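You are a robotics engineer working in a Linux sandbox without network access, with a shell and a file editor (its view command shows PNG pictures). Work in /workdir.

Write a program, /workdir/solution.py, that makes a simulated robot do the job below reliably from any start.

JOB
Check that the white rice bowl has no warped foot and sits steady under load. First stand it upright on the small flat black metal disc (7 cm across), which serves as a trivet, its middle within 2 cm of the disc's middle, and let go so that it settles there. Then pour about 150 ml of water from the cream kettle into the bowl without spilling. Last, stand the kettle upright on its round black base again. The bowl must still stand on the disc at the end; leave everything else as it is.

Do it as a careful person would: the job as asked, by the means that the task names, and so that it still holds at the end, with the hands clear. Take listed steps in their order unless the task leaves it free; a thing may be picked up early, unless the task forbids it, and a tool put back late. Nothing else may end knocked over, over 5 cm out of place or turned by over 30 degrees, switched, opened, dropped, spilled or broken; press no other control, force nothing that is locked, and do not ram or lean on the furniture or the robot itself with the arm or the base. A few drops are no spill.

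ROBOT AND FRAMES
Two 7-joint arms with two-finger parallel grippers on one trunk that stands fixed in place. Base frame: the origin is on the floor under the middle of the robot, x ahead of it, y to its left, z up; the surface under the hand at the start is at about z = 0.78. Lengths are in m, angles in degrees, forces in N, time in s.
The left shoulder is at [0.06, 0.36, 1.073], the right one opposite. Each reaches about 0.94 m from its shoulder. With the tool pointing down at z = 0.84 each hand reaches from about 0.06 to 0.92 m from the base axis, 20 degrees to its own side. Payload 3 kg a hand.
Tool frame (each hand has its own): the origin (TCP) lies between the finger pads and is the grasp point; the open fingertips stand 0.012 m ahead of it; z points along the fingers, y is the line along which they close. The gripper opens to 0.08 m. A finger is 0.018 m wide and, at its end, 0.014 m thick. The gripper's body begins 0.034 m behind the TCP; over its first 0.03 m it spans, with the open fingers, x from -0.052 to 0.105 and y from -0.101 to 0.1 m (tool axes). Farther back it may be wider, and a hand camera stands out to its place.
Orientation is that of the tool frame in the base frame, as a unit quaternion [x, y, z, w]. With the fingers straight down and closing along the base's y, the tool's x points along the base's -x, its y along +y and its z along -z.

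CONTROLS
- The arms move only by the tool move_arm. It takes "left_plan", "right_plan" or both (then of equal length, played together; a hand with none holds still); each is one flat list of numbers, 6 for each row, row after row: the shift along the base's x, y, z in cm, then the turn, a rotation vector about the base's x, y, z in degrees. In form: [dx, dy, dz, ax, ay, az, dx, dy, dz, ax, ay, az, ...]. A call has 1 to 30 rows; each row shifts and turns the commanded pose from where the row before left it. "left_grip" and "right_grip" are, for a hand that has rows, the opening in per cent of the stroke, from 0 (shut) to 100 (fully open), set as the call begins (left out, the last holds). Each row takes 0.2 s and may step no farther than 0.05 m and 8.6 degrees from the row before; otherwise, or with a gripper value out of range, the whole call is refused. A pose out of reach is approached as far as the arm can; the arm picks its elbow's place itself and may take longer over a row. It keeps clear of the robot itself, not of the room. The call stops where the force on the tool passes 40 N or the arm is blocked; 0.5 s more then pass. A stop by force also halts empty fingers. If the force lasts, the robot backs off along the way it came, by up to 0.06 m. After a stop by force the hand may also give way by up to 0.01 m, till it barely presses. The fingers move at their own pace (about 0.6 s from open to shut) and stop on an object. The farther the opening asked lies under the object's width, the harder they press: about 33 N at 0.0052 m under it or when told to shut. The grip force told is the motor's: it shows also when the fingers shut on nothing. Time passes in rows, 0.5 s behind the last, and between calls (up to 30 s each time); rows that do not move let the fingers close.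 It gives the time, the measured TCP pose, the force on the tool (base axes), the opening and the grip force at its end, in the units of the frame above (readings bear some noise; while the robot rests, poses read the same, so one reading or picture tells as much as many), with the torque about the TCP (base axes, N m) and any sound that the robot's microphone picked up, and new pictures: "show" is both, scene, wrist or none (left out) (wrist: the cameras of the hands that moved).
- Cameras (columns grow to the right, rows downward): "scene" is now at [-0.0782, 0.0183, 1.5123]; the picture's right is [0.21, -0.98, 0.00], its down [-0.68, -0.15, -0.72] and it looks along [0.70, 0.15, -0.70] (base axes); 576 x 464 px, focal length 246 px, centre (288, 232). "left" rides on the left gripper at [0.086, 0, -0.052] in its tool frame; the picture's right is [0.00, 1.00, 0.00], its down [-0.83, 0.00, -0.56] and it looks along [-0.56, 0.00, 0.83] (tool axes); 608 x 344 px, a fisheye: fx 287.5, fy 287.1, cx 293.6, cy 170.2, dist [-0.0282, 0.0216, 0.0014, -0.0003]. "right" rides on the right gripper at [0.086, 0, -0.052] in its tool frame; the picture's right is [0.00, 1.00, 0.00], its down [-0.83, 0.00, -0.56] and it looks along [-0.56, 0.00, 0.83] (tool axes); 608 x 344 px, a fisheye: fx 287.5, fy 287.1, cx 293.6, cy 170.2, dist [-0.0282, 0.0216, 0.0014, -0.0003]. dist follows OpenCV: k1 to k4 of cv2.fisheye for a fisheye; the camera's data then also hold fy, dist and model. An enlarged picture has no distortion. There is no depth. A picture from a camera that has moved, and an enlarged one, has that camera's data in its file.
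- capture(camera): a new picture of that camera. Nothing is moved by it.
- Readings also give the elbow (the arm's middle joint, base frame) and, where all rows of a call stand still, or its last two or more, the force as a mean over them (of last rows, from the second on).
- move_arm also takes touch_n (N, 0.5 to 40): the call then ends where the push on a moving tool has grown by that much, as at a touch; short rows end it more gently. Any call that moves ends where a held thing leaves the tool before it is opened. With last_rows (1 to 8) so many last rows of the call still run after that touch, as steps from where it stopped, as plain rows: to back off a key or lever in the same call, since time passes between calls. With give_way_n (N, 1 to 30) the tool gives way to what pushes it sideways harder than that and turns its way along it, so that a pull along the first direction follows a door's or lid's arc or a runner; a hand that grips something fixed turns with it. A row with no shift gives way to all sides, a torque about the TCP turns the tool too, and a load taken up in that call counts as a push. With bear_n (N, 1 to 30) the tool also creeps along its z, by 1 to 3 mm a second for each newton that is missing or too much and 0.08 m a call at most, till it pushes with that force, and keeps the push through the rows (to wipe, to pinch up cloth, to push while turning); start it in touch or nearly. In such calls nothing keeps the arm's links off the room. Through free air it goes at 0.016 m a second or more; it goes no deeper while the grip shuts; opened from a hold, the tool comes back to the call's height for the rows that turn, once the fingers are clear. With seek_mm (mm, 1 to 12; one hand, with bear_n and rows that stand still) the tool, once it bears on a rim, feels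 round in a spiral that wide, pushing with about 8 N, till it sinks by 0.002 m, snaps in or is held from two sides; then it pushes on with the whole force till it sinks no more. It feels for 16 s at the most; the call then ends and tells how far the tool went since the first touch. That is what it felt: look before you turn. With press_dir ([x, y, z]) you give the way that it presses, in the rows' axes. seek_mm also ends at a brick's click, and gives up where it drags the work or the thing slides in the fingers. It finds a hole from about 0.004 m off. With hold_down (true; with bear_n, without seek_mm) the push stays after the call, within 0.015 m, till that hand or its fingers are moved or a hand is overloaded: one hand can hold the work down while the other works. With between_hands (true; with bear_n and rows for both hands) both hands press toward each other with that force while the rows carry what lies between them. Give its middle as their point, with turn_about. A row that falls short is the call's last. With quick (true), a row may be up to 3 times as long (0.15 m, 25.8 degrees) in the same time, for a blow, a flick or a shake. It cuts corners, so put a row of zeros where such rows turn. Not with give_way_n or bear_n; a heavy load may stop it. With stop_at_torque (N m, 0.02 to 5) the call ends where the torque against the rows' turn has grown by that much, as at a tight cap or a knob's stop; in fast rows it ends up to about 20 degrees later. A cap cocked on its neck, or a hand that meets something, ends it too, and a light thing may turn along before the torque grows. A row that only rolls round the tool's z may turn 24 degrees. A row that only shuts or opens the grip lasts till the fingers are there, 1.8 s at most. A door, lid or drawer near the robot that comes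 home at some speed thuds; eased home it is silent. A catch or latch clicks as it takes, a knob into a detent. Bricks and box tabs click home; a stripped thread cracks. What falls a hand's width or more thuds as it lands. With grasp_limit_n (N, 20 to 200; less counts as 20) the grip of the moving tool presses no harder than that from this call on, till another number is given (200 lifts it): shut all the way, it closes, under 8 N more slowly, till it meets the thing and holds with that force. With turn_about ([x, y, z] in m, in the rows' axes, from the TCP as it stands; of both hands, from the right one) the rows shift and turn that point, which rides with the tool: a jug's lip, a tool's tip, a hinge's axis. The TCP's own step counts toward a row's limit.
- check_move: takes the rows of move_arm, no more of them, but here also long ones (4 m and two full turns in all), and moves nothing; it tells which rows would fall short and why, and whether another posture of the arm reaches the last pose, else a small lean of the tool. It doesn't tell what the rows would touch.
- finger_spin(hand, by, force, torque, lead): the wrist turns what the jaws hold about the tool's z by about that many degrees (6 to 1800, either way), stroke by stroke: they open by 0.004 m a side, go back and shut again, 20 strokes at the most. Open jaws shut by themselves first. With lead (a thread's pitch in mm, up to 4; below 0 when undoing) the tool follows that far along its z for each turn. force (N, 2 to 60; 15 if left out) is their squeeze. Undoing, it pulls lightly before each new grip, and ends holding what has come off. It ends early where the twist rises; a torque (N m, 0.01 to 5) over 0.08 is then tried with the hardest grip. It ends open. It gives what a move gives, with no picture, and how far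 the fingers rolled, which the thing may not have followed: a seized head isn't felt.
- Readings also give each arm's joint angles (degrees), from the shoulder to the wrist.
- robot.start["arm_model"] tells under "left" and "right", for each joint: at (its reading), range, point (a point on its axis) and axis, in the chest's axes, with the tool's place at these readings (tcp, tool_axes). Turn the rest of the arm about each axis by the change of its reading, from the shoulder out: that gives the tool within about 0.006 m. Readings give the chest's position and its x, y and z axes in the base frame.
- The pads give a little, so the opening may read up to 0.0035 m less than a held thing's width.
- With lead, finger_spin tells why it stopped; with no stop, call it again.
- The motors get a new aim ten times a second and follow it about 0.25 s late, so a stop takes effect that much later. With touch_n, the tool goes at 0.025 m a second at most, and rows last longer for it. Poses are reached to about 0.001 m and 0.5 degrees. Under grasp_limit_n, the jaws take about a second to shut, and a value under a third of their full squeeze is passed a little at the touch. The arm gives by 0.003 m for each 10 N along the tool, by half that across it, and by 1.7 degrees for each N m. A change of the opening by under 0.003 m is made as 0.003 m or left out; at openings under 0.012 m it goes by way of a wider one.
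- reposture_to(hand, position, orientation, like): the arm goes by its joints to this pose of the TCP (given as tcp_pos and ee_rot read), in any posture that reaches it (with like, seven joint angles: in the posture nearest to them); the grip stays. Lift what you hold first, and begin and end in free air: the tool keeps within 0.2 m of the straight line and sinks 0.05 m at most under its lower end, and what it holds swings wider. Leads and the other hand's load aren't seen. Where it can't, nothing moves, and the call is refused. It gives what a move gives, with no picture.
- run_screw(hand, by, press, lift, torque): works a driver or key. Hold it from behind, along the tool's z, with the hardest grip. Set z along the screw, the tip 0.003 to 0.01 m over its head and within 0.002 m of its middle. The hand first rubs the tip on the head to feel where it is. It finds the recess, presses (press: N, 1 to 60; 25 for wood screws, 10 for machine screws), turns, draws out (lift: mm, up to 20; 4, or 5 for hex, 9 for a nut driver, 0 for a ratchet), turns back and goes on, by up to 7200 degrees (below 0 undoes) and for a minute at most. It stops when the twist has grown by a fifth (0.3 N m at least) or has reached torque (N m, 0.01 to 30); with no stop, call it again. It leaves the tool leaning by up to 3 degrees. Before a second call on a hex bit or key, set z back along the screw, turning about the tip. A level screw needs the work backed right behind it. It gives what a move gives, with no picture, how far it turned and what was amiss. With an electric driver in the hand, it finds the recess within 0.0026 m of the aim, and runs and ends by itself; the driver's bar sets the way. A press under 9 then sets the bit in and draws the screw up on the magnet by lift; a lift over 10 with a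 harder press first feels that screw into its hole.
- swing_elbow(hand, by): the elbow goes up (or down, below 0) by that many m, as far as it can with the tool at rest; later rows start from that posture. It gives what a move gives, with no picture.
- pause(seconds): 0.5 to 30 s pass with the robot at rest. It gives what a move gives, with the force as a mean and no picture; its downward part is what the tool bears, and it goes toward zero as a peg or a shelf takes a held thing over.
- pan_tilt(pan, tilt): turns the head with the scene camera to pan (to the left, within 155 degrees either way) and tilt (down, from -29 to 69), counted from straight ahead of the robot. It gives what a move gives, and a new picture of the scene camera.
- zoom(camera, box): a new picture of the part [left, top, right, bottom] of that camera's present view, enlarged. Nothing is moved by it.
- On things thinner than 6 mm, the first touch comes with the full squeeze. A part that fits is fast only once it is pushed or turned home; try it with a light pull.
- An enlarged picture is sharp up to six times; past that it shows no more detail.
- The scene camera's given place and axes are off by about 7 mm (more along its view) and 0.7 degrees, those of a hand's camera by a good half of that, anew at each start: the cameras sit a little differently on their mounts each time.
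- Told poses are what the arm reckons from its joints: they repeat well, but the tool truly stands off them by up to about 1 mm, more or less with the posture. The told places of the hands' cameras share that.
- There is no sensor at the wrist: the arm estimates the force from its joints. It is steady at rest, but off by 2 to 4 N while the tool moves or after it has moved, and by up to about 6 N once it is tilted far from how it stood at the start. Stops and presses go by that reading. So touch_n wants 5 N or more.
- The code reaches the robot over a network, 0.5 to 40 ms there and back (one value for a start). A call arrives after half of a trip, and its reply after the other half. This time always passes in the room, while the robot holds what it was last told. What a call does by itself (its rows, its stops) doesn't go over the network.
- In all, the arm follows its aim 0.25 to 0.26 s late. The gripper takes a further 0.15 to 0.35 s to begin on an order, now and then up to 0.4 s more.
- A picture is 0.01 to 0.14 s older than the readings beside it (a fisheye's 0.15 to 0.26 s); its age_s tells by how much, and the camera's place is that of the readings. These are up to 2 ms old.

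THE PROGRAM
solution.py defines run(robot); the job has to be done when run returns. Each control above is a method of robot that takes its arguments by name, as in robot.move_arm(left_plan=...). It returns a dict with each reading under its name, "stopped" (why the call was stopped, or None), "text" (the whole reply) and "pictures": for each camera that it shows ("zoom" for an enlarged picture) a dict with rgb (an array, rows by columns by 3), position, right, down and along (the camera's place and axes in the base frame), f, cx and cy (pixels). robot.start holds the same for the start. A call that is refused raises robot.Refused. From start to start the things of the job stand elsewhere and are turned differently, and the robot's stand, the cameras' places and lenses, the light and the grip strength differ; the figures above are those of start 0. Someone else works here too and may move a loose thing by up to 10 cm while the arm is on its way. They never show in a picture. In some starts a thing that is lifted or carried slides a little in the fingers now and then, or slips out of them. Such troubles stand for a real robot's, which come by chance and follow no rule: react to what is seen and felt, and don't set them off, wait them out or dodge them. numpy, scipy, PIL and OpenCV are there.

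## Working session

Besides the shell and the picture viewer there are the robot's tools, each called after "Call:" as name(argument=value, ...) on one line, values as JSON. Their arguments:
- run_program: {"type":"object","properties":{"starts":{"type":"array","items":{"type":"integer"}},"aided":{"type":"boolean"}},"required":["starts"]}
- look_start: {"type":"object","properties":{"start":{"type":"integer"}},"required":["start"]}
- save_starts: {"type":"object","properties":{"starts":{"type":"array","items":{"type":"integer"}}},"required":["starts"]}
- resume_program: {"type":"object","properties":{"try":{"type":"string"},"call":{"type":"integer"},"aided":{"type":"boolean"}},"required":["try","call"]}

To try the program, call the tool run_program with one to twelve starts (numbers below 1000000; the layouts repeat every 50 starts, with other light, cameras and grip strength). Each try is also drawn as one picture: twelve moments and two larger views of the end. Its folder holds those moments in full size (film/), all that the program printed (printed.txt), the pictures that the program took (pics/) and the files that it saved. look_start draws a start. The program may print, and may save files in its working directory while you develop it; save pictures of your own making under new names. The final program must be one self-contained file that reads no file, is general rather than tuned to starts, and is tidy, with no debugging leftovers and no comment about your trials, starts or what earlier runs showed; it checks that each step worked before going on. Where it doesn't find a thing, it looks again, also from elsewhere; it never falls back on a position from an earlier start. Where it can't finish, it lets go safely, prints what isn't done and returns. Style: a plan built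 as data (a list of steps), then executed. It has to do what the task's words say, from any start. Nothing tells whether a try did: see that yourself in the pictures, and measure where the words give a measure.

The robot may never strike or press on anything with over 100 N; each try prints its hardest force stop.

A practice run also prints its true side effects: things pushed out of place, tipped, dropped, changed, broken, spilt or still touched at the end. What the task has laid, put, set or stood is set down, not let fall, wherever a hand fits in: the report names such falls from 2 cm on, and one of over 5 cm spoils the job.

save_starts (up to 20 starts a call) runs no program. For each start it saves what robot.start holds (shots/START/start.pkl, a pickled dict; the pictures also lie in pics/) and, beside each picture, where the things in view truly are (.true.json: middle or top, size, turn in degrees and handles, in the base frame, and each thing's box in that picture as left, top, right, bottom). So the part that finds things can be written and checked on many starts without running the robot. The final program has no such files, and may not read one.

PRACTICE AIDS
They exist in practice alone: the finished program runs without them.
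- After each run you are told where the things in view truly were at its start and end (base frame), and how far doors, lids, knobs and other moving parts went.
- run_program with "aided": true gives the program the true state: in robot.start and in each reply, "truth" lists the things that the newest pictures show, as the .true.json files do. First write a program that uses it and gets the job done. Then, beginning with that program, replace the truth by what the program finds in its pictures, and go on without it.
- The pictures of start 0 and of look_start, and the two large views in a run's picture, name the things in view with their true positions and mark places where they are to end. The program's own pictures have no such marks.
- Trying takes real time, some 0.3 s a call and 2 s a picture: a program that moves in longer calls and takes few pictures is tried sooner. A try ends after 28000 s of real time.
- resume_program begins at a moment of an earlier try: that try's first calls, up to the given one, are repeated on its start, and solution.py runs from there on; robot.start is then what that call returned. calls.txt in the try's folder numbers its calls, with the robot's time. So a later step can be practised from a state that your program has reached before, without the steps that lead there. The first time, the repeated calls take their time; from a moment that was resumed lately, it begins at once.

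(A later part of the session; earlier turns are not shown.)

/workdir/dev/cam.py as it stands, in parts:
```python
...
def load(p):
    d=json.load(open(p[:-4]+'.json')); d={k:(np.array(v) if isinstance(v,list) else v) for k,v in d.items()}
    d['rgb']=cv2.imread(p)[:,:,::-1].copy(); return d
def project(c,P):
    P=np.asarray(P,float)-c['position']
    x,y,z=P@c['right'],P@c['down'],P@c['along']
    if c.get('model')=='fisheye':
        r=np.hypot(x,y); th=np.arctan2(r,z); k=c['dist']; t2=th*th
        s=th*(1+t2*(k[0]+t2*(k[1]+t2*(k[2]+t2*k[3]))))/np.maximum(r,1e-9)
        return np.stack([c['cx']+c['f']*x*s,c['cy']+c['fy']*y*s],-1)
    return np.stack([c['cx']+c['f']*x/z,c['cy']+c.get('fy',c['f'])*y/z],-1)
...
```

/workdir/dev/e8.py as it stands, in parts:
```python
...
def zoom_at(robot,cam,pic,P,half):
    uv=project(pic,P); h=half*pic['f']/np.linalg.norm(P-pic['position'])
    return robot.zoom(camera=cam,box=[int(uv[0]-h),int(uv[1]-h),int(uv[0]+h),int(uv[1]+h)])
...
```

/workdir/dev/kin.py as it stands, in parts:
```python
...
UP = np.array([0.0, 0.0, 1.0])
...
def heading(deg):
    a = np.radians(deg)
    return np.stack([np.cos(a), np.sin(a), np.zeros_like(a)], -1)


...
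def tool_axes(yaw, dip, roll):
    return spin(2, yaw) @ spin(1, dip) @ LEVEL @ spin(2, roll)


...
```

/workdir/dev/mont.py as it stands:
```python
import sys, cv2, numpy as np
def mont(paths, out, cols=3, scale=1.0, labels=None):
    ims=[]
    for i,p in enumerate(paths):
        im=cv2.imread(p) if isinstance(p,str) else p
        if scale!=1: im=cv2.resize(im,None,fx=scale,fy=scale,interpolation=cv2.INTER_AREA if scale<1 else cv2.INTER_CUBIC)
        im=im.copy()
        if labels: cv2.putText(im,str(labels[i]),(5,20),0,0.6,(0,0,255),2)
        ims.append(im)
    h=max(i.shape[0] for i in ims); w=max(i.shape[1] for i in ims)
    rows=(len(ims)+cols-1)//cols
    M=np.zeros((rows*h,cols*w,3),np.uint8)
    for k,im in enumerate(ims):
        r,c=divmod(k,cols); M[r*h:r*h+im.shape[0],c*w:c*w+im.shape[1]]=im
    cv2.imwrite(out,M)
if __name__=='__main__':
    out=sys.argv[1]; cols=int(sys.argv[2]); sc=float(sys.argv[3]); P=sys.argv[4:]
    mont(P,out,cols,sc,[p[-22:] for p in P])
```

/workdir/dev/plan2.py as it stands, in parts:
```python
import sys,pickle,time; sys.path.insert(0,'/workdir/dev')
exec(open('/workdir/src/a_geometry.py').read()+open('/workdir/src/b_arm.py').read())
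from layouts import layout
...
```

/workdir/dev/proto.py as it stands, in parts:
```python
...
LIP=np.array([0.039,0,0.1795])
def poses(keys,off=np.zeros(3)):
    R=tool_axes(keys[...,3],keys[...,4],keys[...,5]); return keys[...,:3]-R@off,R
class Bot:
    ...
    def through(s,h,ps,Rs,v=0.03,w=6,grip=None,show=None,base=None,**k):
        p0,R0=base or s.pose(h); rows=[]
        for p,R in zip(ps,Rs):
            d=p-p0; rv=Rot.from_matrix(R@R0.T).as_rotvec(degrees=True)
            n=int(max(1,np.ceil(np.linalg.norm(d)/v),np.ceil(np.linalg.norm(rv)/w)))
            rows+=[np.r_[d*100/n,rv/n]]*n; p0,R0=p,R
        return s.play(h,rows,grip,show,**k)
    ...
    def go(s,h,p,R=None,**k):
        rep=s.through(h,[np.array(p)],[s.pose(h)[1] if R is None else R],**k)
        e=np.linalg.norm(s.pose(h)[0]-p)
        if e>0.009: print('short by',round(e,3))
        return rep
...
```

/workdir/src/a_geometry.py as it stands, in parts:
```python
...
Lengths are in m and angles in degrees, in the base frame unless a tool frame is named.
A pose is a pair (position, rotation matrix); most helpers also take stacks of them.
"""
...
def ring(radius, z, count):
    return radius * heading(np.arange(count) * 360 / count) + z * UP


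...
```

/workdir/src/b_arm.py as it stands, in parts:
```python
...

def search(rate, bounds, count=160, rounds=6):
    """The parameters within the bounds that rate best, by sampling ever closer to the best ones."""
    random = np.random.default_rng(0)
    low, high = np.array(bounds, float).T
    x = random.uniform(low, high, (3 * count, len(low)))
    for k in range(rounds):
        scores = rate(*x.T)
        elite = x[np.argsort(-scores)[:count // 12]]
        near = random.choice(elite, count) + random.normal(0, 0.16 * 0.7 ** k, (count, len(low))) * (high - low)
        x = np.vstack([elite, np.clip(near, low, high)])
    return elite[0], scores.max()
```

View /tmp/m.png

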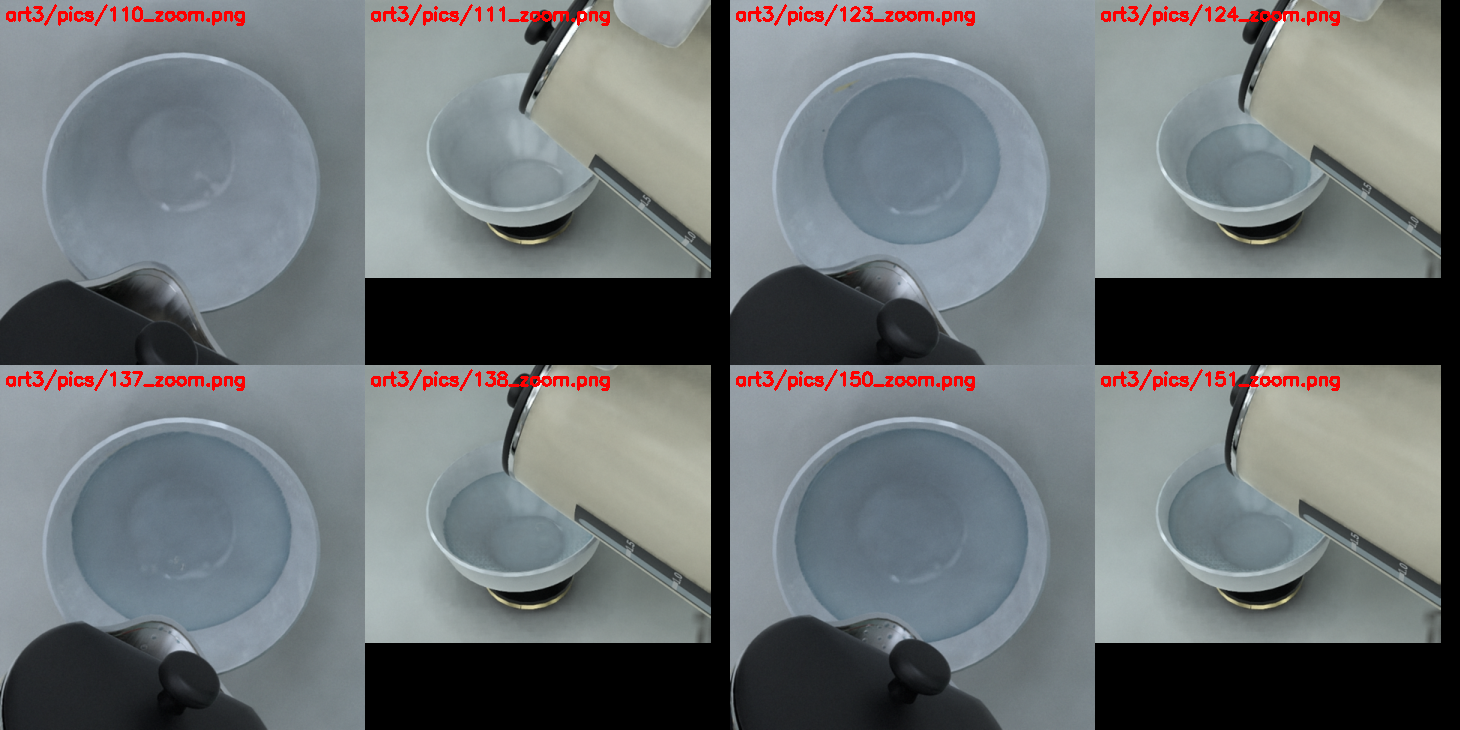

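```bash
cd /workdir && cat > /tmp/cal.py <<'EOF'
import sys; sys.path.insert(0,'/workdir/dev')
exec(open('/workdir/src/a_geometry.py').read()+open('/workdir/src/b_arm.py').read())
from cam import *; from mont import mont
from scipy.ndimage import map_coordinates
np.set_printoptions(precision=4,suppress=True,linewidth=200)
def samp(im,uv): return np.stack([map_coordinates(im[...,k],[uv[...,1],uv[...,0]],order=1,mode='nearest') for k in range(im.shape[2])],-1)
def prep(c,s=1.2): return cv2.GaussianBlur(np.log(c['rgb'].astype(np.float32)+5),(0,0),s)
def frame(tx,ty): return Rotation.from_rotvec(np.stack([-ty,tx,0*tx],-1),degrees=True).as_matrix()
def rimfit(cs,c0,tilt=8):
    ims=[prep(c) for c in cs]
    def rate(x,y,z,tx,ty):
        R=frame(tx,ty); o=np.stack([x,y,z],-1)[:,None]; s=0
        for c,im in zip(cs,ims):
            v=[samp(im,project(c,o+ring(r,0,90)@R.swapaxes(1,2))) for r in (0.0605,0.0635,0.0665)]
            s=s+(np.minimum(np.linalg.norm(v[1]-v[0],axis=-1),0.15)+np.minimum(np.linalg.norm(v[1]-v[2],axis=-1),0.15)).mean(1)
        return s
    return search(rate,[(c0[0]-.008,c0[0]+.008),(c0[1]-.008,c0[1]+.008),(c0[2]-.008,c0[2]+.008),(-tilt,tilt),(-tilt,tilt)],count=300,rounds=12)
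R='runs/013_start3/pics/%03d_zoom.png'
c=load(R%110); x,s=rimfit([c],[0.483,0.119,0.859]); print(x,s)
x2,s=rimfit([load(R%111)],[0.483,0.119,0.859]); print(x2,s)
axis=frame(x[3:4],x[4:5])[0][:,2]
def draw(c,P,im=None,col=(0,0,255)):
    im=c['rgb'][...,::-1].copy() if im is None else im
    for u in project(c,P): cv2.circle(im,tuple(int(round(v)) for v in u),1,col,-1)
    return im
ims=[draw(c,x[:3]+ring(0.0635,0,90)@frame(x[3:4],x[4:5])[0].T)]
ref=prep(c,1.5)
for n in (114,116,118,121,123,128,130,132,134,137,141,143,145,147,150):
    p=load(R%n); d=prep(p,1.5)-ref; f=(d[...,0:1]*1.5-d[...,2:3]*0.5)
    def rate(dx,dy,r):
        best=[]
        o=x[:3]+np.stack([dx,dy,0*dx-0.03],-1)
        a,b=[samp(f,project(p,o[:,None]+(r[:,None,None]+e)*ring(1,0,90)))[...,0] for e in(-0.0012,0.0012)]
        return np.clip(b-a,-0.1,0.1).mean(1)
    y,s=search(rate,[(-.015,.015),(-.02,.02),(0.02,0.06)],count=300,rounds=10)
    o=x[:3]+[y[0],y[1],-0.03]; d=o-p['position']
    # closest point between the line of sight and the bowl's axis
    A=np.stack([d,-axis],1); t=np.linalg.lstsq(A,x[:3]-p['position'],rcond=None)[0]
    print(n,'r %.4f depth %.4f miss %.4f score %.3f'%(y[2]*t[0],t[1],np.linalg.norm(A@t-(x[:3]-p['position'])),s))
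    if n in(114,123,150): ims.append(draw(p,o+ring(y[2],0,90)))
mont(ims,'/tmp/m.png',2,0.8)
EOF
python3 /tmp/cal.py
```

```text
[0.4817 0.1212 0.8669 2.1781 6.6229] 0.28815693
[ 0.475   0.127   0.8605 -4.512   8.    ] 0.1635526
114 r 0.0365 depth -0.0490 miss 0.0017 score 0.088
116 r 0.0395 depth -0.0471 miss 0.0015 score 0.100
118 r 0.0423 depth -0.0451 miss 0.0017 score 0.100
121 r 0.0443 depth -0.0414 miss 0.0013 score 0.100
123 r 0.0453 depth -0.0400 miss 0.0017 score 0.100
128 r 0.0516 depth -0.0407 miss 0.0011 score 0.099
130 r 0.0523 depth -0.0392 miss 0.0011 score 0.095
132 r 0.0532 depth -0.0330 miss 0.0003 score 0.097
134 r 0.0540 depth -0.0325 miss 0.0016 score 0.095
137 r 0.0540 depth -0.0291 miss 0.0003 score 0.097
141 r 0.0559 depth -0.0260 miss 0.0006 score 0.089
143 r 0.0558 depth -0.0237 miss 0.0005 score 0.085
145 r 0.0560 depth -0.0187 miss 0.0013 score 0.083
147 r 0.0559 depth -0.0175 miss 0.0011 score 0.081
150 r 0.0568 depth -0.0185 miss 0.0011 score 0.082
```

View /tmp/m.png

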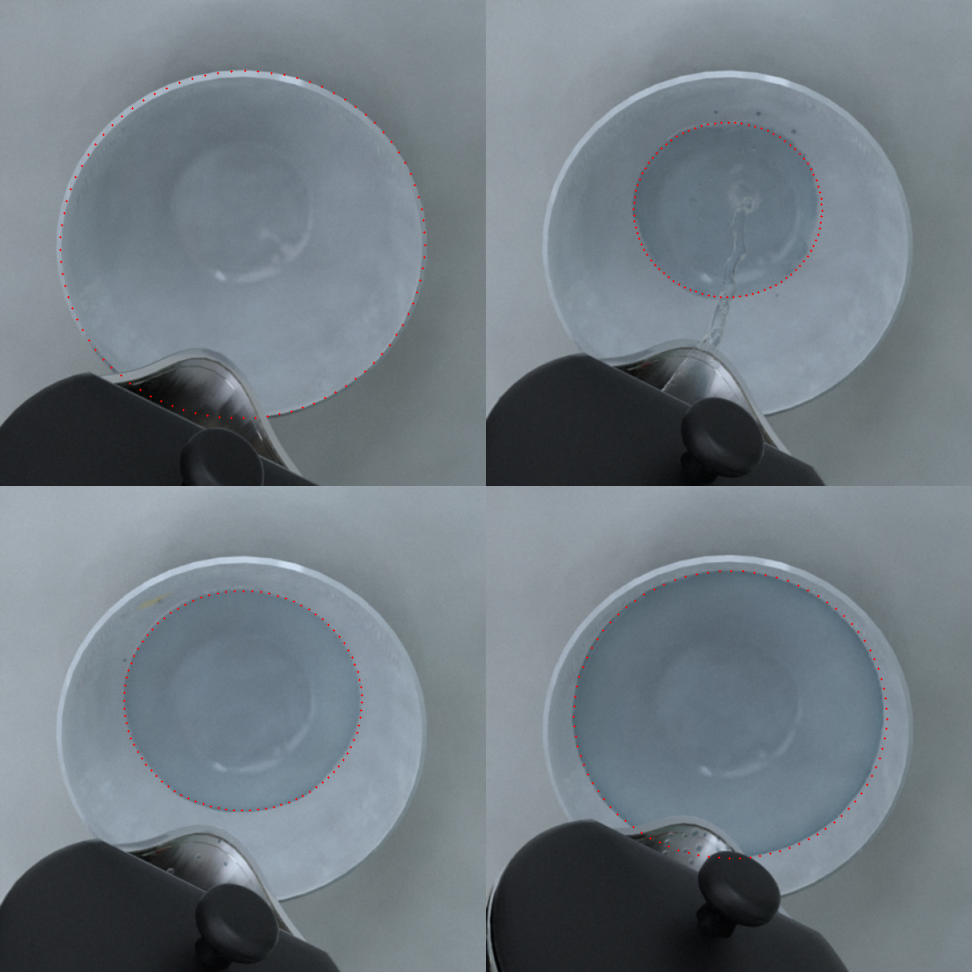

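```bash
cd /workdir && cat > dev/e9.py <<'EOF'
def run(robot):
    robot.start['arm_model']=pickle.load(open('/workdir/shots/3/start.pkl','rb'))['arm_model']
    b=Bot(robot); h='right'
    B=np.array([0.483,0.117,0.83])
    arr=lambda p:{k:(np.array(v) if isinstance(v,list) else v) for k,v in p.items()}
    pic=arr(robot.capture(camera='left')['pictures']['left'])
    sc=arr(robot.capture(camera='scene')['pictures']['scene'])
    py=70; P=np.array([B[0],B[1],0.89])-0.047*heading(py)
    b.through(h,*poses(np.array([[*P,py,81,0]]),LIP),w=1.5,v=0.01)
    zoom_at(robot,'left',pic,B+0.02*UP,0.085); zoom_at(robot,'scene',sc,B+0.02*UP,0.1)
    b.through(h,*poses(np.array([[*P,py,88,0]]),LIP),w=7.5,v=0.045)
    log=[]
    for i in range(16):
        z=zoom_at(robot,'left',pic,B+0.02*UP,0.085); z2=zoom_at(robot,'scene',sc,B+0.02*UP,0.1)
        rep=robot.pause(seconds=0.5 if i<12 else 3)
        print(z['t'],z['pictures']['zoom']['age_s'],z['right_ft_force'][2],z2['t'],z2['right_ft_force'][2],rep['t'],rep['right_mean force'][2],rep['right_ft_force'][2])
    b.through(h,*poses(np.array([[*P,py,70,0],[*(P+[0,-0.15,0.12]),py,45,0]]),LIP),w=3,v=0.02)
    zoom_at(robot,'scene',sc,B+0.02*UP,0.1)
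    for yaw,dip in((-80,100),(-80,122),(-10,95),(-130,100)):
        R=tool_axes(yaw,dip,180); view=R@np.array([-0.56,0,0.83]); p=B+0.02*UP-view*0.3-R@np.array([0.086,0,-0.052])
        pic=arr(b.go('left',p,R,show='wrist')['pictures']['left']); zoom_at(robot,'left',pic,B+0.02*UP,0.085)
EOF
cat dev/kin.py dev/proto.py dev/e6.py dev/e8.py dev/e9.py > solution.py
```

```text
(no output)
```

Call:
resume_program(try="011_start3", call=82, aided=true)

```text
start 3: the program crashed; ended at 138 s after 9 calls; force stops 0; side effects: kettle tipped; kettle is still touched; picture: runs/014_start3/film.png
truly, at the start (base frame, m): rice bowl middle [0.621, 0.127, 0.812], turned 157.0 degrees; burner cap middle [0.481, 0.113, 0.788], turned -179.0 degrees; kettle middle [0.79, -0.097, 0.894], turned -90.0 degrees; kettle lid middle [0.791, -0.069, 0.995], turned to -0.0 degrees (shut 0.0, open 82.0); microwave power dial middle [0.59, 0.547, 0.974], turned to 180.0 degrees (shut 0.0, open 180.0); kettle switch middle [0.693, -0.121, 0.818], turned to -0.0 degrees (shut 0.0, open 14.0); sponge middle [0.53, -0.3, 0.795]; microwave timer dial middle [0.59, 0.547, 0.877], turned to -0.0 degrees (shut 0.0, open 300.0); mug middle [0.713, 0.418, 0.828], turned -80.0 degrees; urn lid middle [0.691, -0.56, 1.187], turned -90.0 degrees; urn tap lever middle [0.535, -0.56, 0.953], turned to 0.0 degrees (shut 0.0, open 60.0); kettle base middle [0.79, -0.066, 0.791], turned -90.0 degrees; urn heat dial middle [0.582, -0.5, 0.831], turned to 180.0 degrees (shut 180.0, open 0.0); mug middle [0.846, 0.293, 0.828], turned -103.0 degrees
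truly, at the end (base frame, m): rice bowl middle [0.483, 0.117, 0.828], turned 159.0 degrees; burner cap middle [0.481, 0.113, 0.788], turned -179.0 degrees; kettle middle [0.44, -0.007, 0.989], turned -113.0 degrees; kettle base top [0.79, -0.066, 0.797], turned 0.0 degrees; kettle lid middle [0.476, 0.09, 0.977], turned to -0.0 degrees (shut 0.0, open 82.0); kettle switch middle [0.322, -0.049, 1.0], turned to -0.0 degrees (shut 0.0, open 14.0); microwave power dial middle [0.59, 0.547, 0.974], turned to 180.0 degrees (shut 0.0, open 180.0); sponge middle [0.53, -0.3, 0.795]; kettle base middle [0.79, -0.066, 0.791], turned -90.0 degrees
truly, parts that move: kettle lid turns from 0 (shut) to 82 (open) degrees: -0 at the start, -0 to -0 on the way, -0 at the end; microwave power dial turns from 0 (shut) to 180 (open) degrees: 180 at the start, 180 to 180 on the way, 180 at the end; kettle switch turns from 0 (shut) to 14 (open) degrees: -0 at the start, -0 to -0 on the way, -0 at the end; microwave timer dial turns from 0 (shut) to 300 (open) degrees: -0 at the start, -0 to -0 on the way, -0 at the end; urn tap lever turns from 0 (shut) to 60 (open) degrees: 0 at the start, 0 to 0 on the way, 0 at the end; urn heat dial turns from 180 (shut) to 0 (open) degrees: 180 at the start, 180 to 180 on the way, 180 at the end
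Traceback (most recent call last):
  File "solution.py", line 312, in run
    print(z['t'],z['pictures']['zoom']['age_s'],z['right_ft_force'][2],z2['t'],z2['right_ft_force'][2],rep['t'],rep['right_mean force'][2],rep['right_ft_force'][2])
          ~^^^^^
KeyError: 't'
```

```bash
cd /workdir && python3 - <<'EOF'
s=open('dev/e9.py').read()
a=s.index("        print(z['t']"); b=s.index("\n",a)
s=s[:a]+"        print(z['pictures']['zoom']['age_s'],rep['t'],rep['right_mean force'][2],rep['right_ft_force'][2])"+s[b:]
s=s.replace("    b.through(h,*poses(np.array([[*P,py,88,0]]),LIP),w=7.5,v=0.045)","    rep=b.through(h,*poses(np.array([[*P,py,88,0]]),LIP),w=7.5,v=0.045); print(rep['t'],rep['right_ft_force'])")
open('dev/e9.py','w').write(s)
EOF
cat dev/kin.py dev/proto.py dev/e6.py dev/e8.py dev/e9.py > solution.py
```

```text
(no output)
```

Call:
resume_program(try="011_start3", call=82)

```text
start 3: the program ran to its end; ended at 178 s after 64 calls; force stops 0; side effects: kettle tipped; kettle is still touched; picture: runs/015_start3/film.png
truly, at the start (base frame, m): rice bowl middle [0.621, 0.127, 0.812], turned 157.0 degrees; burner cap middle [0.481, 0.113, 0.788], turned -179.0 degrees; kettle middle [0.79, -0.097, 0.894], turned -90.0 degrees; kettle lid middle [0.791, -0.069, 0.995], turned to -0.0 degrees (shut 0.0, open 82.0); microwave power dial middle [0.59, 0.547, 0.974], turned to 180.0 degrees (shut 0.0, open 180.0); kettle switch middle [0.693, -0.121, 0.818], turned to -0.0 degrees (shut 0.0, open 14.0); sponge middle [0.53, -0.3, 0.795]; microwave timer dial middle [0.59, 0.547, 0.877], turned to -0.0 degrees (shut 0.0, open 300.0); mug middle [0.713, 0.418, 0.828], turned -80.0 degrees; urn lid middle [0.691, -0.56, 1.187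], turned -90.0 degrees; urn tap lever middle [0.535, -0.56, 0.953], turned to 0.0 degrees (shut 0.0, open 60.0); kettle base middle [0.79, -0.066, 0.791], turned -90.0 degrees; urn heat dial middle [0.582, -0.5, 0.831], turned to 180.0 degrees (shut 180.0, open 0.0); mug middle [0.846, 0.293, 0.828], turned -103.0 degrees
truly, at the end (base frame, m): rice bowl middle [0.483, 0.117, 0.828], turned 159.0 degrees; burner cap middle [0.481, 0.113, 0.788], turned -179.0 degrees; kettle middle [0.419, -0.208, 1.02], turned -110.0 degrees; kettle base top [0.79, -0.066, 0.797], turned 0.0 degrees; kettle lid middle [0.45, -0.123, 1.072], turned to -0.0 degrees (shut 0.0, open 82.0); kettle switch middle [0.304, -0.242, 0.982], turned to -0.0 degrees (shut 0.0, open 14.0); sponge middle [0.53, -0.3, 0.795]; microwave power dial middle [0.59, 0.547, 0.974], turned to 180.0 degrees (shut 0.0, open 180.0); mug middle [0.851, 0.167, 0.828], turned -86.0 degrees; mug middle [0.713, 0.418, 0.828], turned -80.0 degrees; urn heat dial middle [0.582, -0.5, 0.831], turned to 180.0 degrees (shut 180.0, open 0.0); mug middle [0.846, 0.293, 0.828], turned -103.0 degrees; microwave timer dial middle [0.59, 0.547, 0.877], turned to -0.0 degrees (shut 0.0, open 300.0); urn lid middle [0.691, -0.56, 1.187], turned -90.0 degrees; kettle base middle [0.79, -0.066, 0.791], turned -90.0 degrees
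truly, parts that move: kettle lid turns from 0 (shut) to 82 (open) degrees: -0 at the start, -0 to -0 on the way, -0 at the end; microwave power dial turns from 0 (shut) to 180 (open) degrees: 180 at the start, 180 to 180 on the way, 180 at the end; kettle switch turns from 0 (shut) to 14 (open) degrees: -0 at the start, -0 to -0 on the way, -0 at the end; microwave timer dial turns from 0 (shut) to 300 (open) degrees: -0 at the start, -0 to -0 on the way, -0 at the end; urn tap lever turns from 0 (shut) to 60 (open) degrees: 0 at the start, 0 to 0 on the way, 0 at the end; urn heat dial turns from 180 (shut) to 0 (open) degrees: 180 at the start, 180 to 180 on the way, 180 at the end
136.5 [-0.2, -0.3, -13.0]
0.197 137.6 -12.87 -12.7
0.21 138.6 -12.62 -12.6
0.223 139.7 -12.44 -12.4
0.203 140.8 -12.32 -12.3
0.216 141.9 -12.25 -12.3
0.219 142.9 -12.2 -12.2
0.199 144.0 -12.15 -12.1
0.202 145.1 -12.1 -12.2
0.205 146.2 -12.07 -12.0
0.218 147.2 -12.04 -12.0
0.221 148.3 -12.03 -12.0
0.224 149.4 -12.03 -12.0
0.204 153.0 -12.0 -12.0
0.206 156.5 -11.98 -11.9
0.218 160.1 -12.01 -12.0
0.221 163.7 -12.02 -12.1
```

```bash
cd /workdir && R=runs/015_start3/pics; ls $R/*zoom*.png | tr '\n' ' ' | sed 's#runs/015_start3/pics/##g; s/_zoom.png//g'; python3 dev/mont.py /tmp/m.png 4 0.55 $(ls $R/*zoom*.png | tail -39 | awk 'NR==1||NR==3||NR==5||NR==33||NR>=35||NR==4||NR==34||NR==2')
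```

```text
106 110 111 113 114 116 117 119 120 122 123 126 127 129 130 132 133 135 136 138 139 141 142 144 145 148 149 151 152 154 155 158 159 161 162 166 168 170 172 175 
```

View /tmp/m.png

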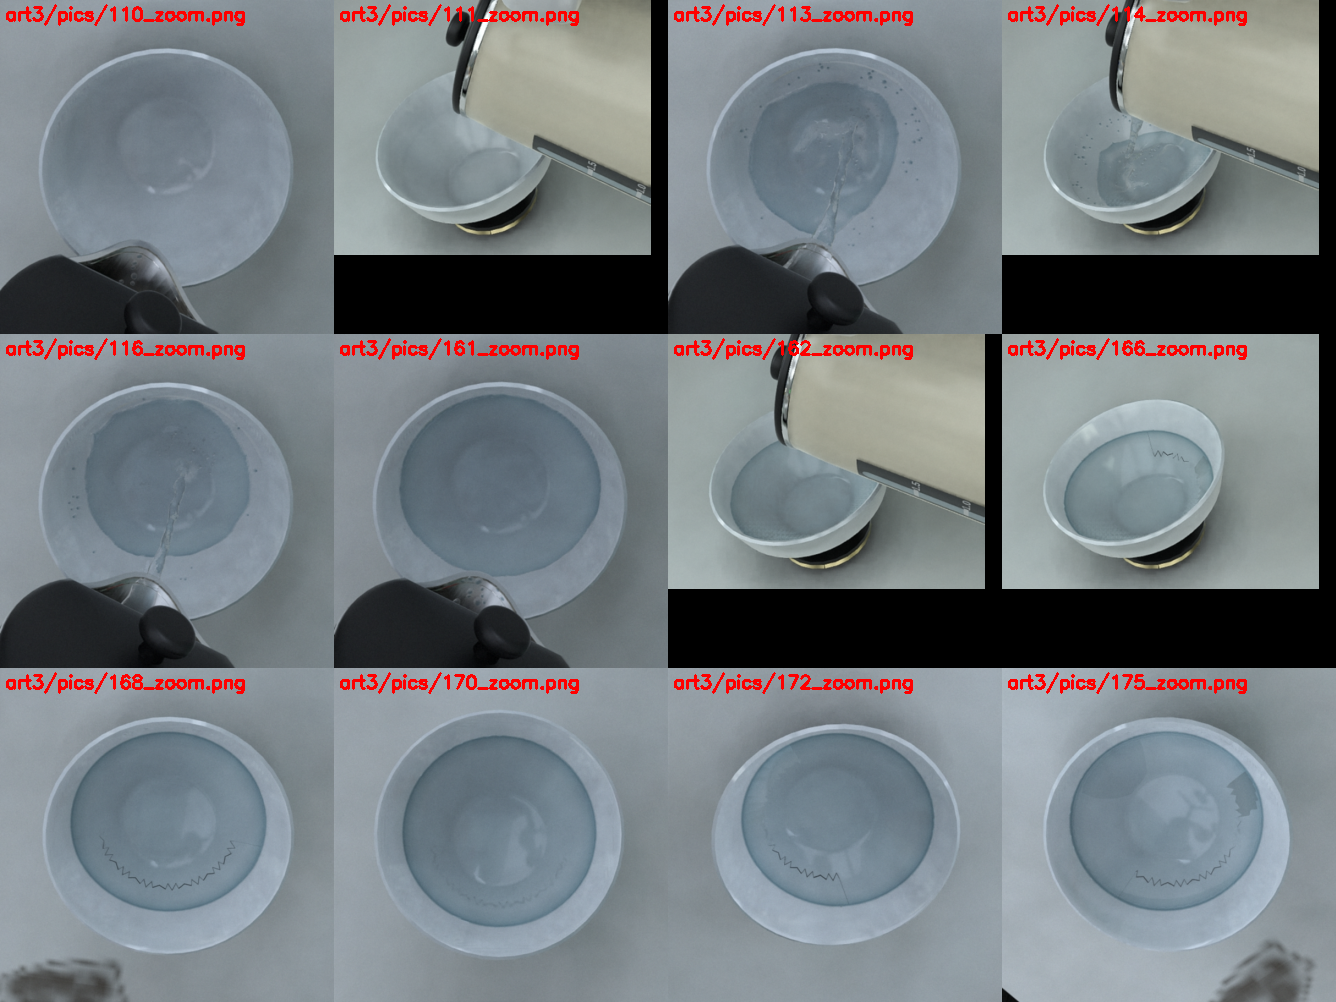

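```bash
cd /workdir && cat > /tmp/cal2.py <<'EOF'
exec(open('/tmp/cal.py').read().split("R='runs")[0])
R='runs/015_start3/pics/%03d_zoom.png'
cs=[load(R%n) for n in(168,170,172,175)]
# outer silhouette edge, colour gradient magnitude, camera offset free in the tool frame
def prepg(c):
    im=prep(c,1.5); return im
ims=[prepg(c) for c in cs]
def shifted(c,o):
    d=dict(c); return d
def rate(x,y,z,tx,ty,r,ox,oy,oz,s=0.0008):
    F=frame(tx,ty); o=np.stack([x,y,z],-1)[:,None]; t=0
    for c,im in zip(cs,ims):
        off=(ox[:,None]*c['right']+oy[:,None]*c['down']+oz[:,None]*c['along'])[:,None]
        v=[samp(im,project(c,o-off+((r[:,None,None]+e)*ring(1,0,90))@F.swapaxes(1,2))) for e in (-s,s)]
        d=v[0]-v[1]; t=t+np.minimum(np.linalg.norm(d,axis=-1),0.1).mean(1)
    return t
b=[(0.478,0.488),(0.114,0.126),(0.855,0.865),(-6,6),(0,8),(0.062,0.068),(-.0001,.0001),(-.0001,.0001),(-.0001,.0001)]
x,s=search(lambda *a:rate(*a,s=0.002),b,count=400,rounds=10); print(x,s)
b=[(v-w,v+w) for v,w in zip(x,[.003,.003,.004,2,2,.002,.004,.004,.004])]
x,s=search(rate,b,count=600,rounds=12); print(x,s)
F=frame(x[3:4],x[4:5])[0]
out=[]
for c in cs:
    c['position']=c['position']+x[6]*c['right']+x[7]*c['down']+x[8]*c['along']
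    rr=np.arange(0.056,0.072,0.0002); P=x[:3]+(rr[:,None,None]*ring(1,0,1080))@F.T
    im=samp(c['rgb'][...,::-1].astype(float),project(c,P)); im=np.clip((im-im.mean())*4+128,0,255).astype(np.uint8); im[::10,::6]=(0,0,255); out.append(im)
cv2.imwrite('/tmp/m.png',np.vstack(out))
def prate(px,py,pz,r):
    t=0
    for c,im in zip(cs,ims):
        a,b=[samp(im,project(c,np.stack([px,py,pz],-1)[:,None]+(r[:,None,None]+e)*ring(1,0,90)))[...,0] for e in(-0.0006,0.0006)]
        t=t+np.clip(b-a,-0.3,0.3).mean(1)
    return t
y,s=search(prate,[(0.475,0.49),(0.11,0.125),(0.825,0.845),(0.046,0.056)],count=500,rounds=12); print('pool',y,s,'depth',x[2]-y[2])
EOF
python3 /tmp/cal2.py
```

```text
[ 0.4819  0.1201  0.8625 -2.7488  6.9236  0.064   0.      0.      0.0001] 0.39076695
[ 0.4817  0.1202  0.8605 -1.7394  7.7939  0.0641 -0.     -0.0011  0.0005] 0.38054302
pool [0.4816 0.119  0.8386 0.0544] 0.77674204 depth 0.021856263820986488
```

View /tmp/m.png

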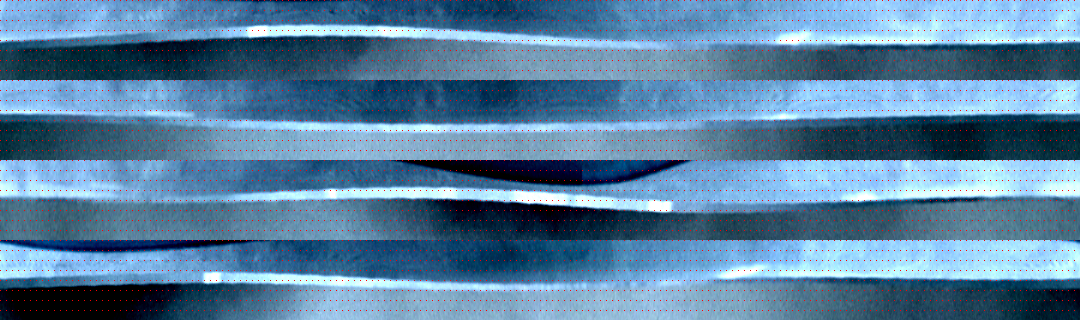

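```bash
cd /workdir && python3 - <<'EOF'
s=open('src/b_arm.py').read()
a=s.index('def search(')
s=s[:a]+'''def search(rate, bounds, count=160, rounds=8):
    """The parameters within the bounds that rate best, and their rating (differential evolution)."""
    random = np.random.default_rng(0)
    low, high = np.array(bounds, float).T
    x = random.uniform(low, high, (3 * count, len(low)))
    scores = rate(*x.T)
    for k in range(rounds):
        elite = np.argsort(-scores)[:count // 6]
        a, b, c = x[random.choice(elite, (3, count))]
        new = np.clip(a + 0.6 * (b - c) + random.normal(0, 0.04 * 0.75 ** k, a.shape) * (high - low), low, high)
        x, scores = np.vstack([x[elite], new]), np.concatenate([scores[elite], rate(*new.T)])
    return x[scores.argmax()], scores.max()


'''
open('src/b_arm.py','w').write(s)
s=open('/tmp/cal2.py').read()
s=s.replace('count=400,rounds=10','count=200,rounds=30').replace('count=600,rounds=12','count=240,rounds=60').replace('count=500,rounds=12','count=200,rounds=30')
s+='''
axis=F[:,2]; off=x[6:9]
def pool(p,ref,z):
    p['position']=p['position']+off@np.array([p['right'],p['down'],p['along']])
    d=prep(p,1.5)-ref; f=(d[...,0:1]*1.5-d[...,2:3]*0.5)
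    def rate(dx,dy,r):
        o=x[:3]+np.stack([dx,dy,0*dx-0.03],-1)
        a,b=[samp(f,project(p,o[:,None]+(r[:,None,None]+e)*ring(1,0,90)))[...,0] for e in(-0.0015,0.0015)]
        return np.clip(b-a,-0.2,0.2).mean(1)
    y,s=search(rate,[(-.015,.015),(-.02,.02),(0.02,0.06)],count=150,rounds=20)
    o=x[:3]+[y[0],y[1],-0.03]; d=o-p['position']
    A=np.stack([d,-axis],1); t=np.linalg.lstsq(A,x[:3]-p['position'],rcond=None)[0]
    return y[2]*t[0],t[1]
ref=prep(load(R%110),1.5)
F15=[-13.05,-12.74,-12.52,-12.37,-12.28,-12.22,-12.17,-12.12,-12.08,-12.05,-12.03,-12.03,-12.02,-12,-12,-12]
for n,f in zip((113,116,119,122,126,129,132,135,138,141,144,148,151,154,158,161),F15): print(n,'r %.4f d %.4f'%pool(load(R%n),ref,0),'dV %.0f'%((f+12)*102))
R='runs/013_start3/pics/%03d_zoom.png'
for n,f in zip((114,116,118,121,123,128,130,132,134,137,141,143,145,147,150),[-14.78,-14.61,-14.42,-14.26,-14.1,-13.26,-13.14,-13.04,-12.95,-12.89,-11.58,-11.47,-11.35,-11.21,-11.13]): print(n,'r %.4f d %.4f'%pool(load(R%n),ref,0),'F %.0f'%(f*102))
'''
open('/tmp/cal2.py','w').write(s)
EOF
python3 /tmp/cal2.py
```

```text
[ 0.4818  0.1202  0.8619 -3.542   7.372   0.0641 -0.0001 -0.0001  0.    ] 0.39162505
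[ 0.4812  0.1194  0.8611 -2.5036  6.7406  0.0635 -0.0001 -0.0004  0.0039] 0.38247433
pool [0.4815 0.1187 0.8402 0.0534] 0.8183402 depth 0.02093731776662411
113 r 0.0443 d -0.0180 dV -107
116 r 0.0478 d -0.0463 dV -75
119 r 0.0502 d -0.0419 dV -53
122 r 0.0511 d -0.0352 dV -38
126 r 0.0523 d -0.0391 dV -29
129 r 0.0534 d -0.0384 dV -22
132 r 0.0531 d -0.0346 dV -17
135 r 0.0532 d -0.0363 dV -12
138 r 0.0534 d -0.0325 dV -8
141 r 0.0537 d -0.0340 dV -5
144 r 0.0539 d -0.0337 dV -3
148 r 0.0537 d -0.0327 dV -3
151 r 0.0544 d -0.0358 dV -2
154 r 0.0548 d -0.0342 dV 0
158 r 0.0547 d -0.0337 dV 0
161 r 0.0546 d -0.0331 dV 0
114 r 0.0368 d -0.0515 F -1508
116 r 0.0400 d -0.0500 F -1490
118 r 0.0424 d -0.0458 F -1471
121 r 0.0448 d -0.0438 F -1455
123 r 0.0457 d -0.0418 F -1438
128 r 0.0520 d -0.0416 F -1353
130 r 0.0527 d -0.0398 F -1340
132 r 0.0533 d -0.0323 F -1330
134 r 0.0544 d -0.0341 F -1321
137 r 0.0548 d -0.0297 F -1315
141 r 0.0562 d -0.0259 F -1181
143 r 0.0561 d -0.0238 F -1170
145 r 0.0570 d -0.0240 F -1158
147 r 0.0566 d -0.0165 F -1143
150 r 0.0567 d -0.0170 F -1135
```

View /tmp/m.png

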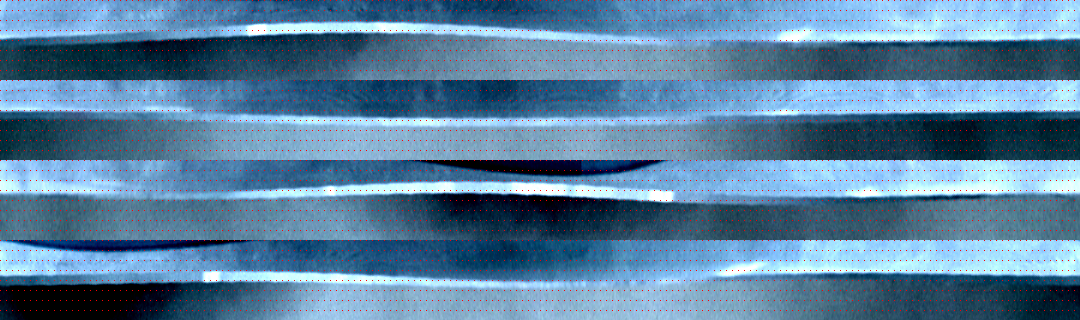

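```bash
cd /workdir && cat > /tmp/o.py <<'EOF'
import cv2,numpy as np,sys
sys.path.insert(0,'/workdir/dev'); from mont import mont
R='runs/015_start3/pics/%03d_zoom.png'
def e(n):
    im=cv2.imread(R%n)[100:440,50:430].astype(float); im=np.clip((im-150)*2.5+128,0,255).astype(np.uint8); return cv2.resize(im,None,fx=1.2,fy=1.2,interpolation=cv2.INTER_CUBIC)
a,b=e(162),e(166); m=a.copy(); m[...,1]=b[...,2]; m[...,0]=b[...,2]
def d(n):
    f=lambda k:cv2.GaussianBlur(np.log(cv2.imread(R%k)[100:440,50:430].astype(np.float32)+5),(0,0),1.5)
    x=f(n)-f(111); x-=np.median(x.reshape(-1,3),0); return cv2.resize(np.clip(128+x*500,0,255).astype(np.uint8),None,fx=1.2,fy=1.2)
mont([a,b,m,d(114),d(120),d(162)],'/tmp/m.png',3)
EOF
python3 /tmp/o.py; cat runs/015_start3/pics/168_zoom.json runs/015_start3/pics/161_zoom.json
```

```text
{"position": [0.4616, 0.2372, 1.1253], "right": [0.9846, 0.1749, 0.0033], "down": [0.1581, -0.8978, 0.4111], "along": [0.0748, -0.4042, -0.9116], "f": 1013.8, "cx": 310.3, "cy": 312.6, "age_s": 0.222}{"position": [0.4536, 0.2855, 1.2339], "right": [0.9838, 0.1797, -0.0049], "down": [0.1657, -0.8964, 0.4113], "along": [0.0695, -0.4054, -0.9115], "f": 1446.7, "cx": 304.5, "cy": 312.7, "age_s": 0.221}
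```

View /tmp/m.png

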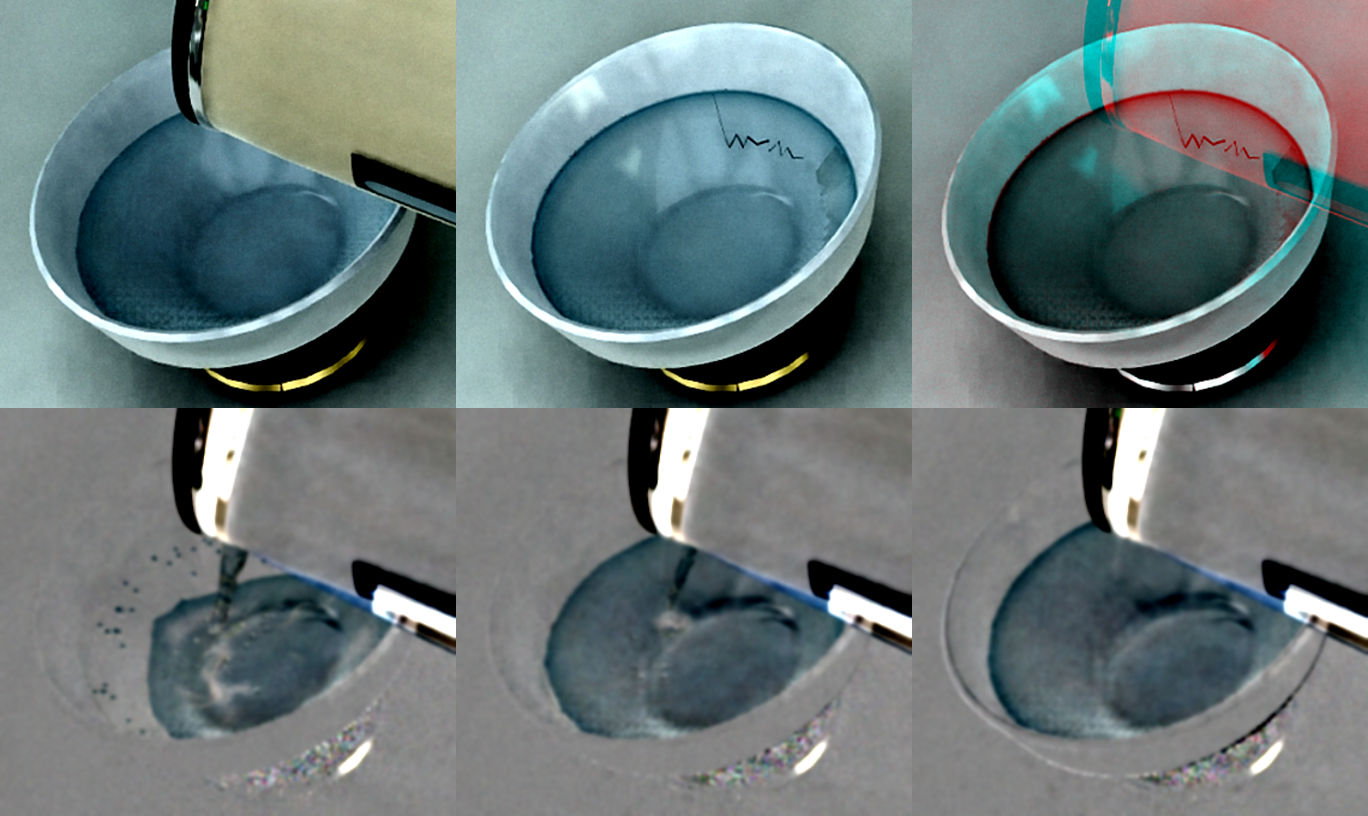

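```bash
cd /workdir && cat > dev/e9.py <<'EOF'
def run(robot):
    robot.start['arm_model']=pickle.load(open('/workdir/shots/3/start.pkl','rb'))['arm_model']
    b=Bot(robot); h='right'
    B=np.array([0.483,0.117,0.83])
    arr=lambda p:{k:(np.array(v) if isinstance(v,list) else v) for k,v in p.items()}
    sc=arr(robot.capture(camera='scene')['pictures']['scene'])
    py=70; P=np.array([B[0],B[1],0.89])-0.045*heading(py)
    def cam(yaw,dip,d):
        R=tool_axes(yaw,dip,180); view=R@np.array([-0.56,0,0.83]); b.go('left',B+0.02*UP-view*d-R@np.array([0.086,0,-0.052]),R)
    for dip in (75,83,84.5,86,88):
        b.through(h,*poses(np.array([[*P,py,75,0],[*P,py,dip,0]]),LIP),w=2,v=0.02)
        robot.pause(seconds=15); zoom_at(robot,'scene',sc,B+0.02*UP,0.1)
        b.through(h,*poses(np.array([[*P,py,70,0],[*(P+[0,-0.18,0.10]),py,50,0]]),LIP),w=3,v=0.02)
        for yaw,d in((-80,122),(-10,95),(-130,100)):
            cam(yaw,d,0.3); robot.pause(seconds=1); robot.zoom(camera='left',box=[208,85,380,257])
        cam(-80,100,0.45)
EOF
cat dev/kin.py dev/proto.py dev/e6.py dev/e8.py dev/e9.py > solution.py
```

```text
(no output)
```

Call:
resume_program(try="011_start3", call=82)

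```text
start 3: the program ran to its end; ended at 335 s after 71 calls; force stops 0; side effects: kettle tipped; kettle is still touched; picture: runs/016_start3/film.png
truly, at the start (base frame, m): rice bowl middle [0.621, 0.127, 0.812], turned 157.0 degrees; burner cap middle [0.481, 0.113, 0.788], turned -179.0 degrees; kettle middle [0.79, -0.097, 0.894], turned -90.0 degrees; kettle lid middle [0.791, -0.069, 0.995], turned to -0.0 degrees (shut 0.0, open 82.0); microwave power dial middle [0.59, 0.547, 0.974], turned to 180.0 degrees (shut 0.0, open 180.0); kettle switch middle [0.693, -0.121, 0.818], turned to -0.0 degrees (shut 0.0, open 14.0); sponge middle [0.53, -0.3, 0.795]; microwave timer dial middle [0.59, 0.547, 0.877], turned to -0.0 degrees (shut 0.0, open 300.0); mug middle [0.713, 0.418, 0.828], turned -80.0 degrees; urn lid middle [0.691, -0.56, 1.187], turned -90.0 degrees; urn tap lever middle [0.535, -0.56, 0.953], turned to 0.0 degrees (shut 0.0, open 60.0); kettle base middle [0.79, -0.066, 0.791], turned -90.0 degrees; urn heat dial middle [0.582, -0.5, 0.831], turned to 180.0 degrees (shut 180.0, open 0.0); mug middle [0.846, 0.293, 0.828], turned -103.0 degrees
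truly, at the end (base frame, m): rice bowl middle [0.483, 0.117, 0.828], turned 159.0 degrees; burner cap middle [0.481, 0.113, 0.788], turned -179.0 degrees; kettle middle [0.424, -0.228, 1.017], turned -110.0 degrees; kettle base top [0.79, -0.066, 0.797], turned 0.0 degrees; kettle lid middle [0.455, -0.143, 1.069], turned to -0.0 degrees (shut 0.0, open 82.0); kettle switch middle [0.309, -0.262, 0.98], turned to -0.0 degrees (shut 0.0, open 14.0); sponge middle [0.53, -0.3, 0.795]; urn tap lever middle [0.535, -0.56, 0.953], turned to 0.0 degrees (shut 0.0, open 60.0); urn heat dial middle [0.582, -0.5, 0.831], turned to 180.0 degrees (shut 180.0, open 0.0); microwave power dial middle [0.59, 0.547, 0.974], turned to 180.0 degrees (shut 0.0, open 180.0); urn lid middle [0.691, -0.56, 1.187], turned -90.0 degrees
truly, parts that move: kettle lid turns from 0 (shut) to 82 (open) degrees: -0 at the start, -0 to -0 on the way, -0 at the end; microwave power dial turns from 0 (shut) to 180 (open) degrees: 180 at the start, 180 to 180 on the way, 180 at the end; kettle switch turns from 0 (shut) to 14 (open) degrees: -0 at the start, -0 to -0 on the way, -0 at the end; microwave timer dial turns from 0 (shut) to 300 (open) degrees: -0 at the start, -0 to -0 on the way, -0 at the end; urn tap lever turns from 0 (shut) to 60 (open) degrees: 0 at the start, 0 to 0 on the way, 0 at the end; urn heat dial turns from 180 (shut) to 0 (open) degrees: 180 at the start, 180 to 180 on the way, 180 at the end
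```

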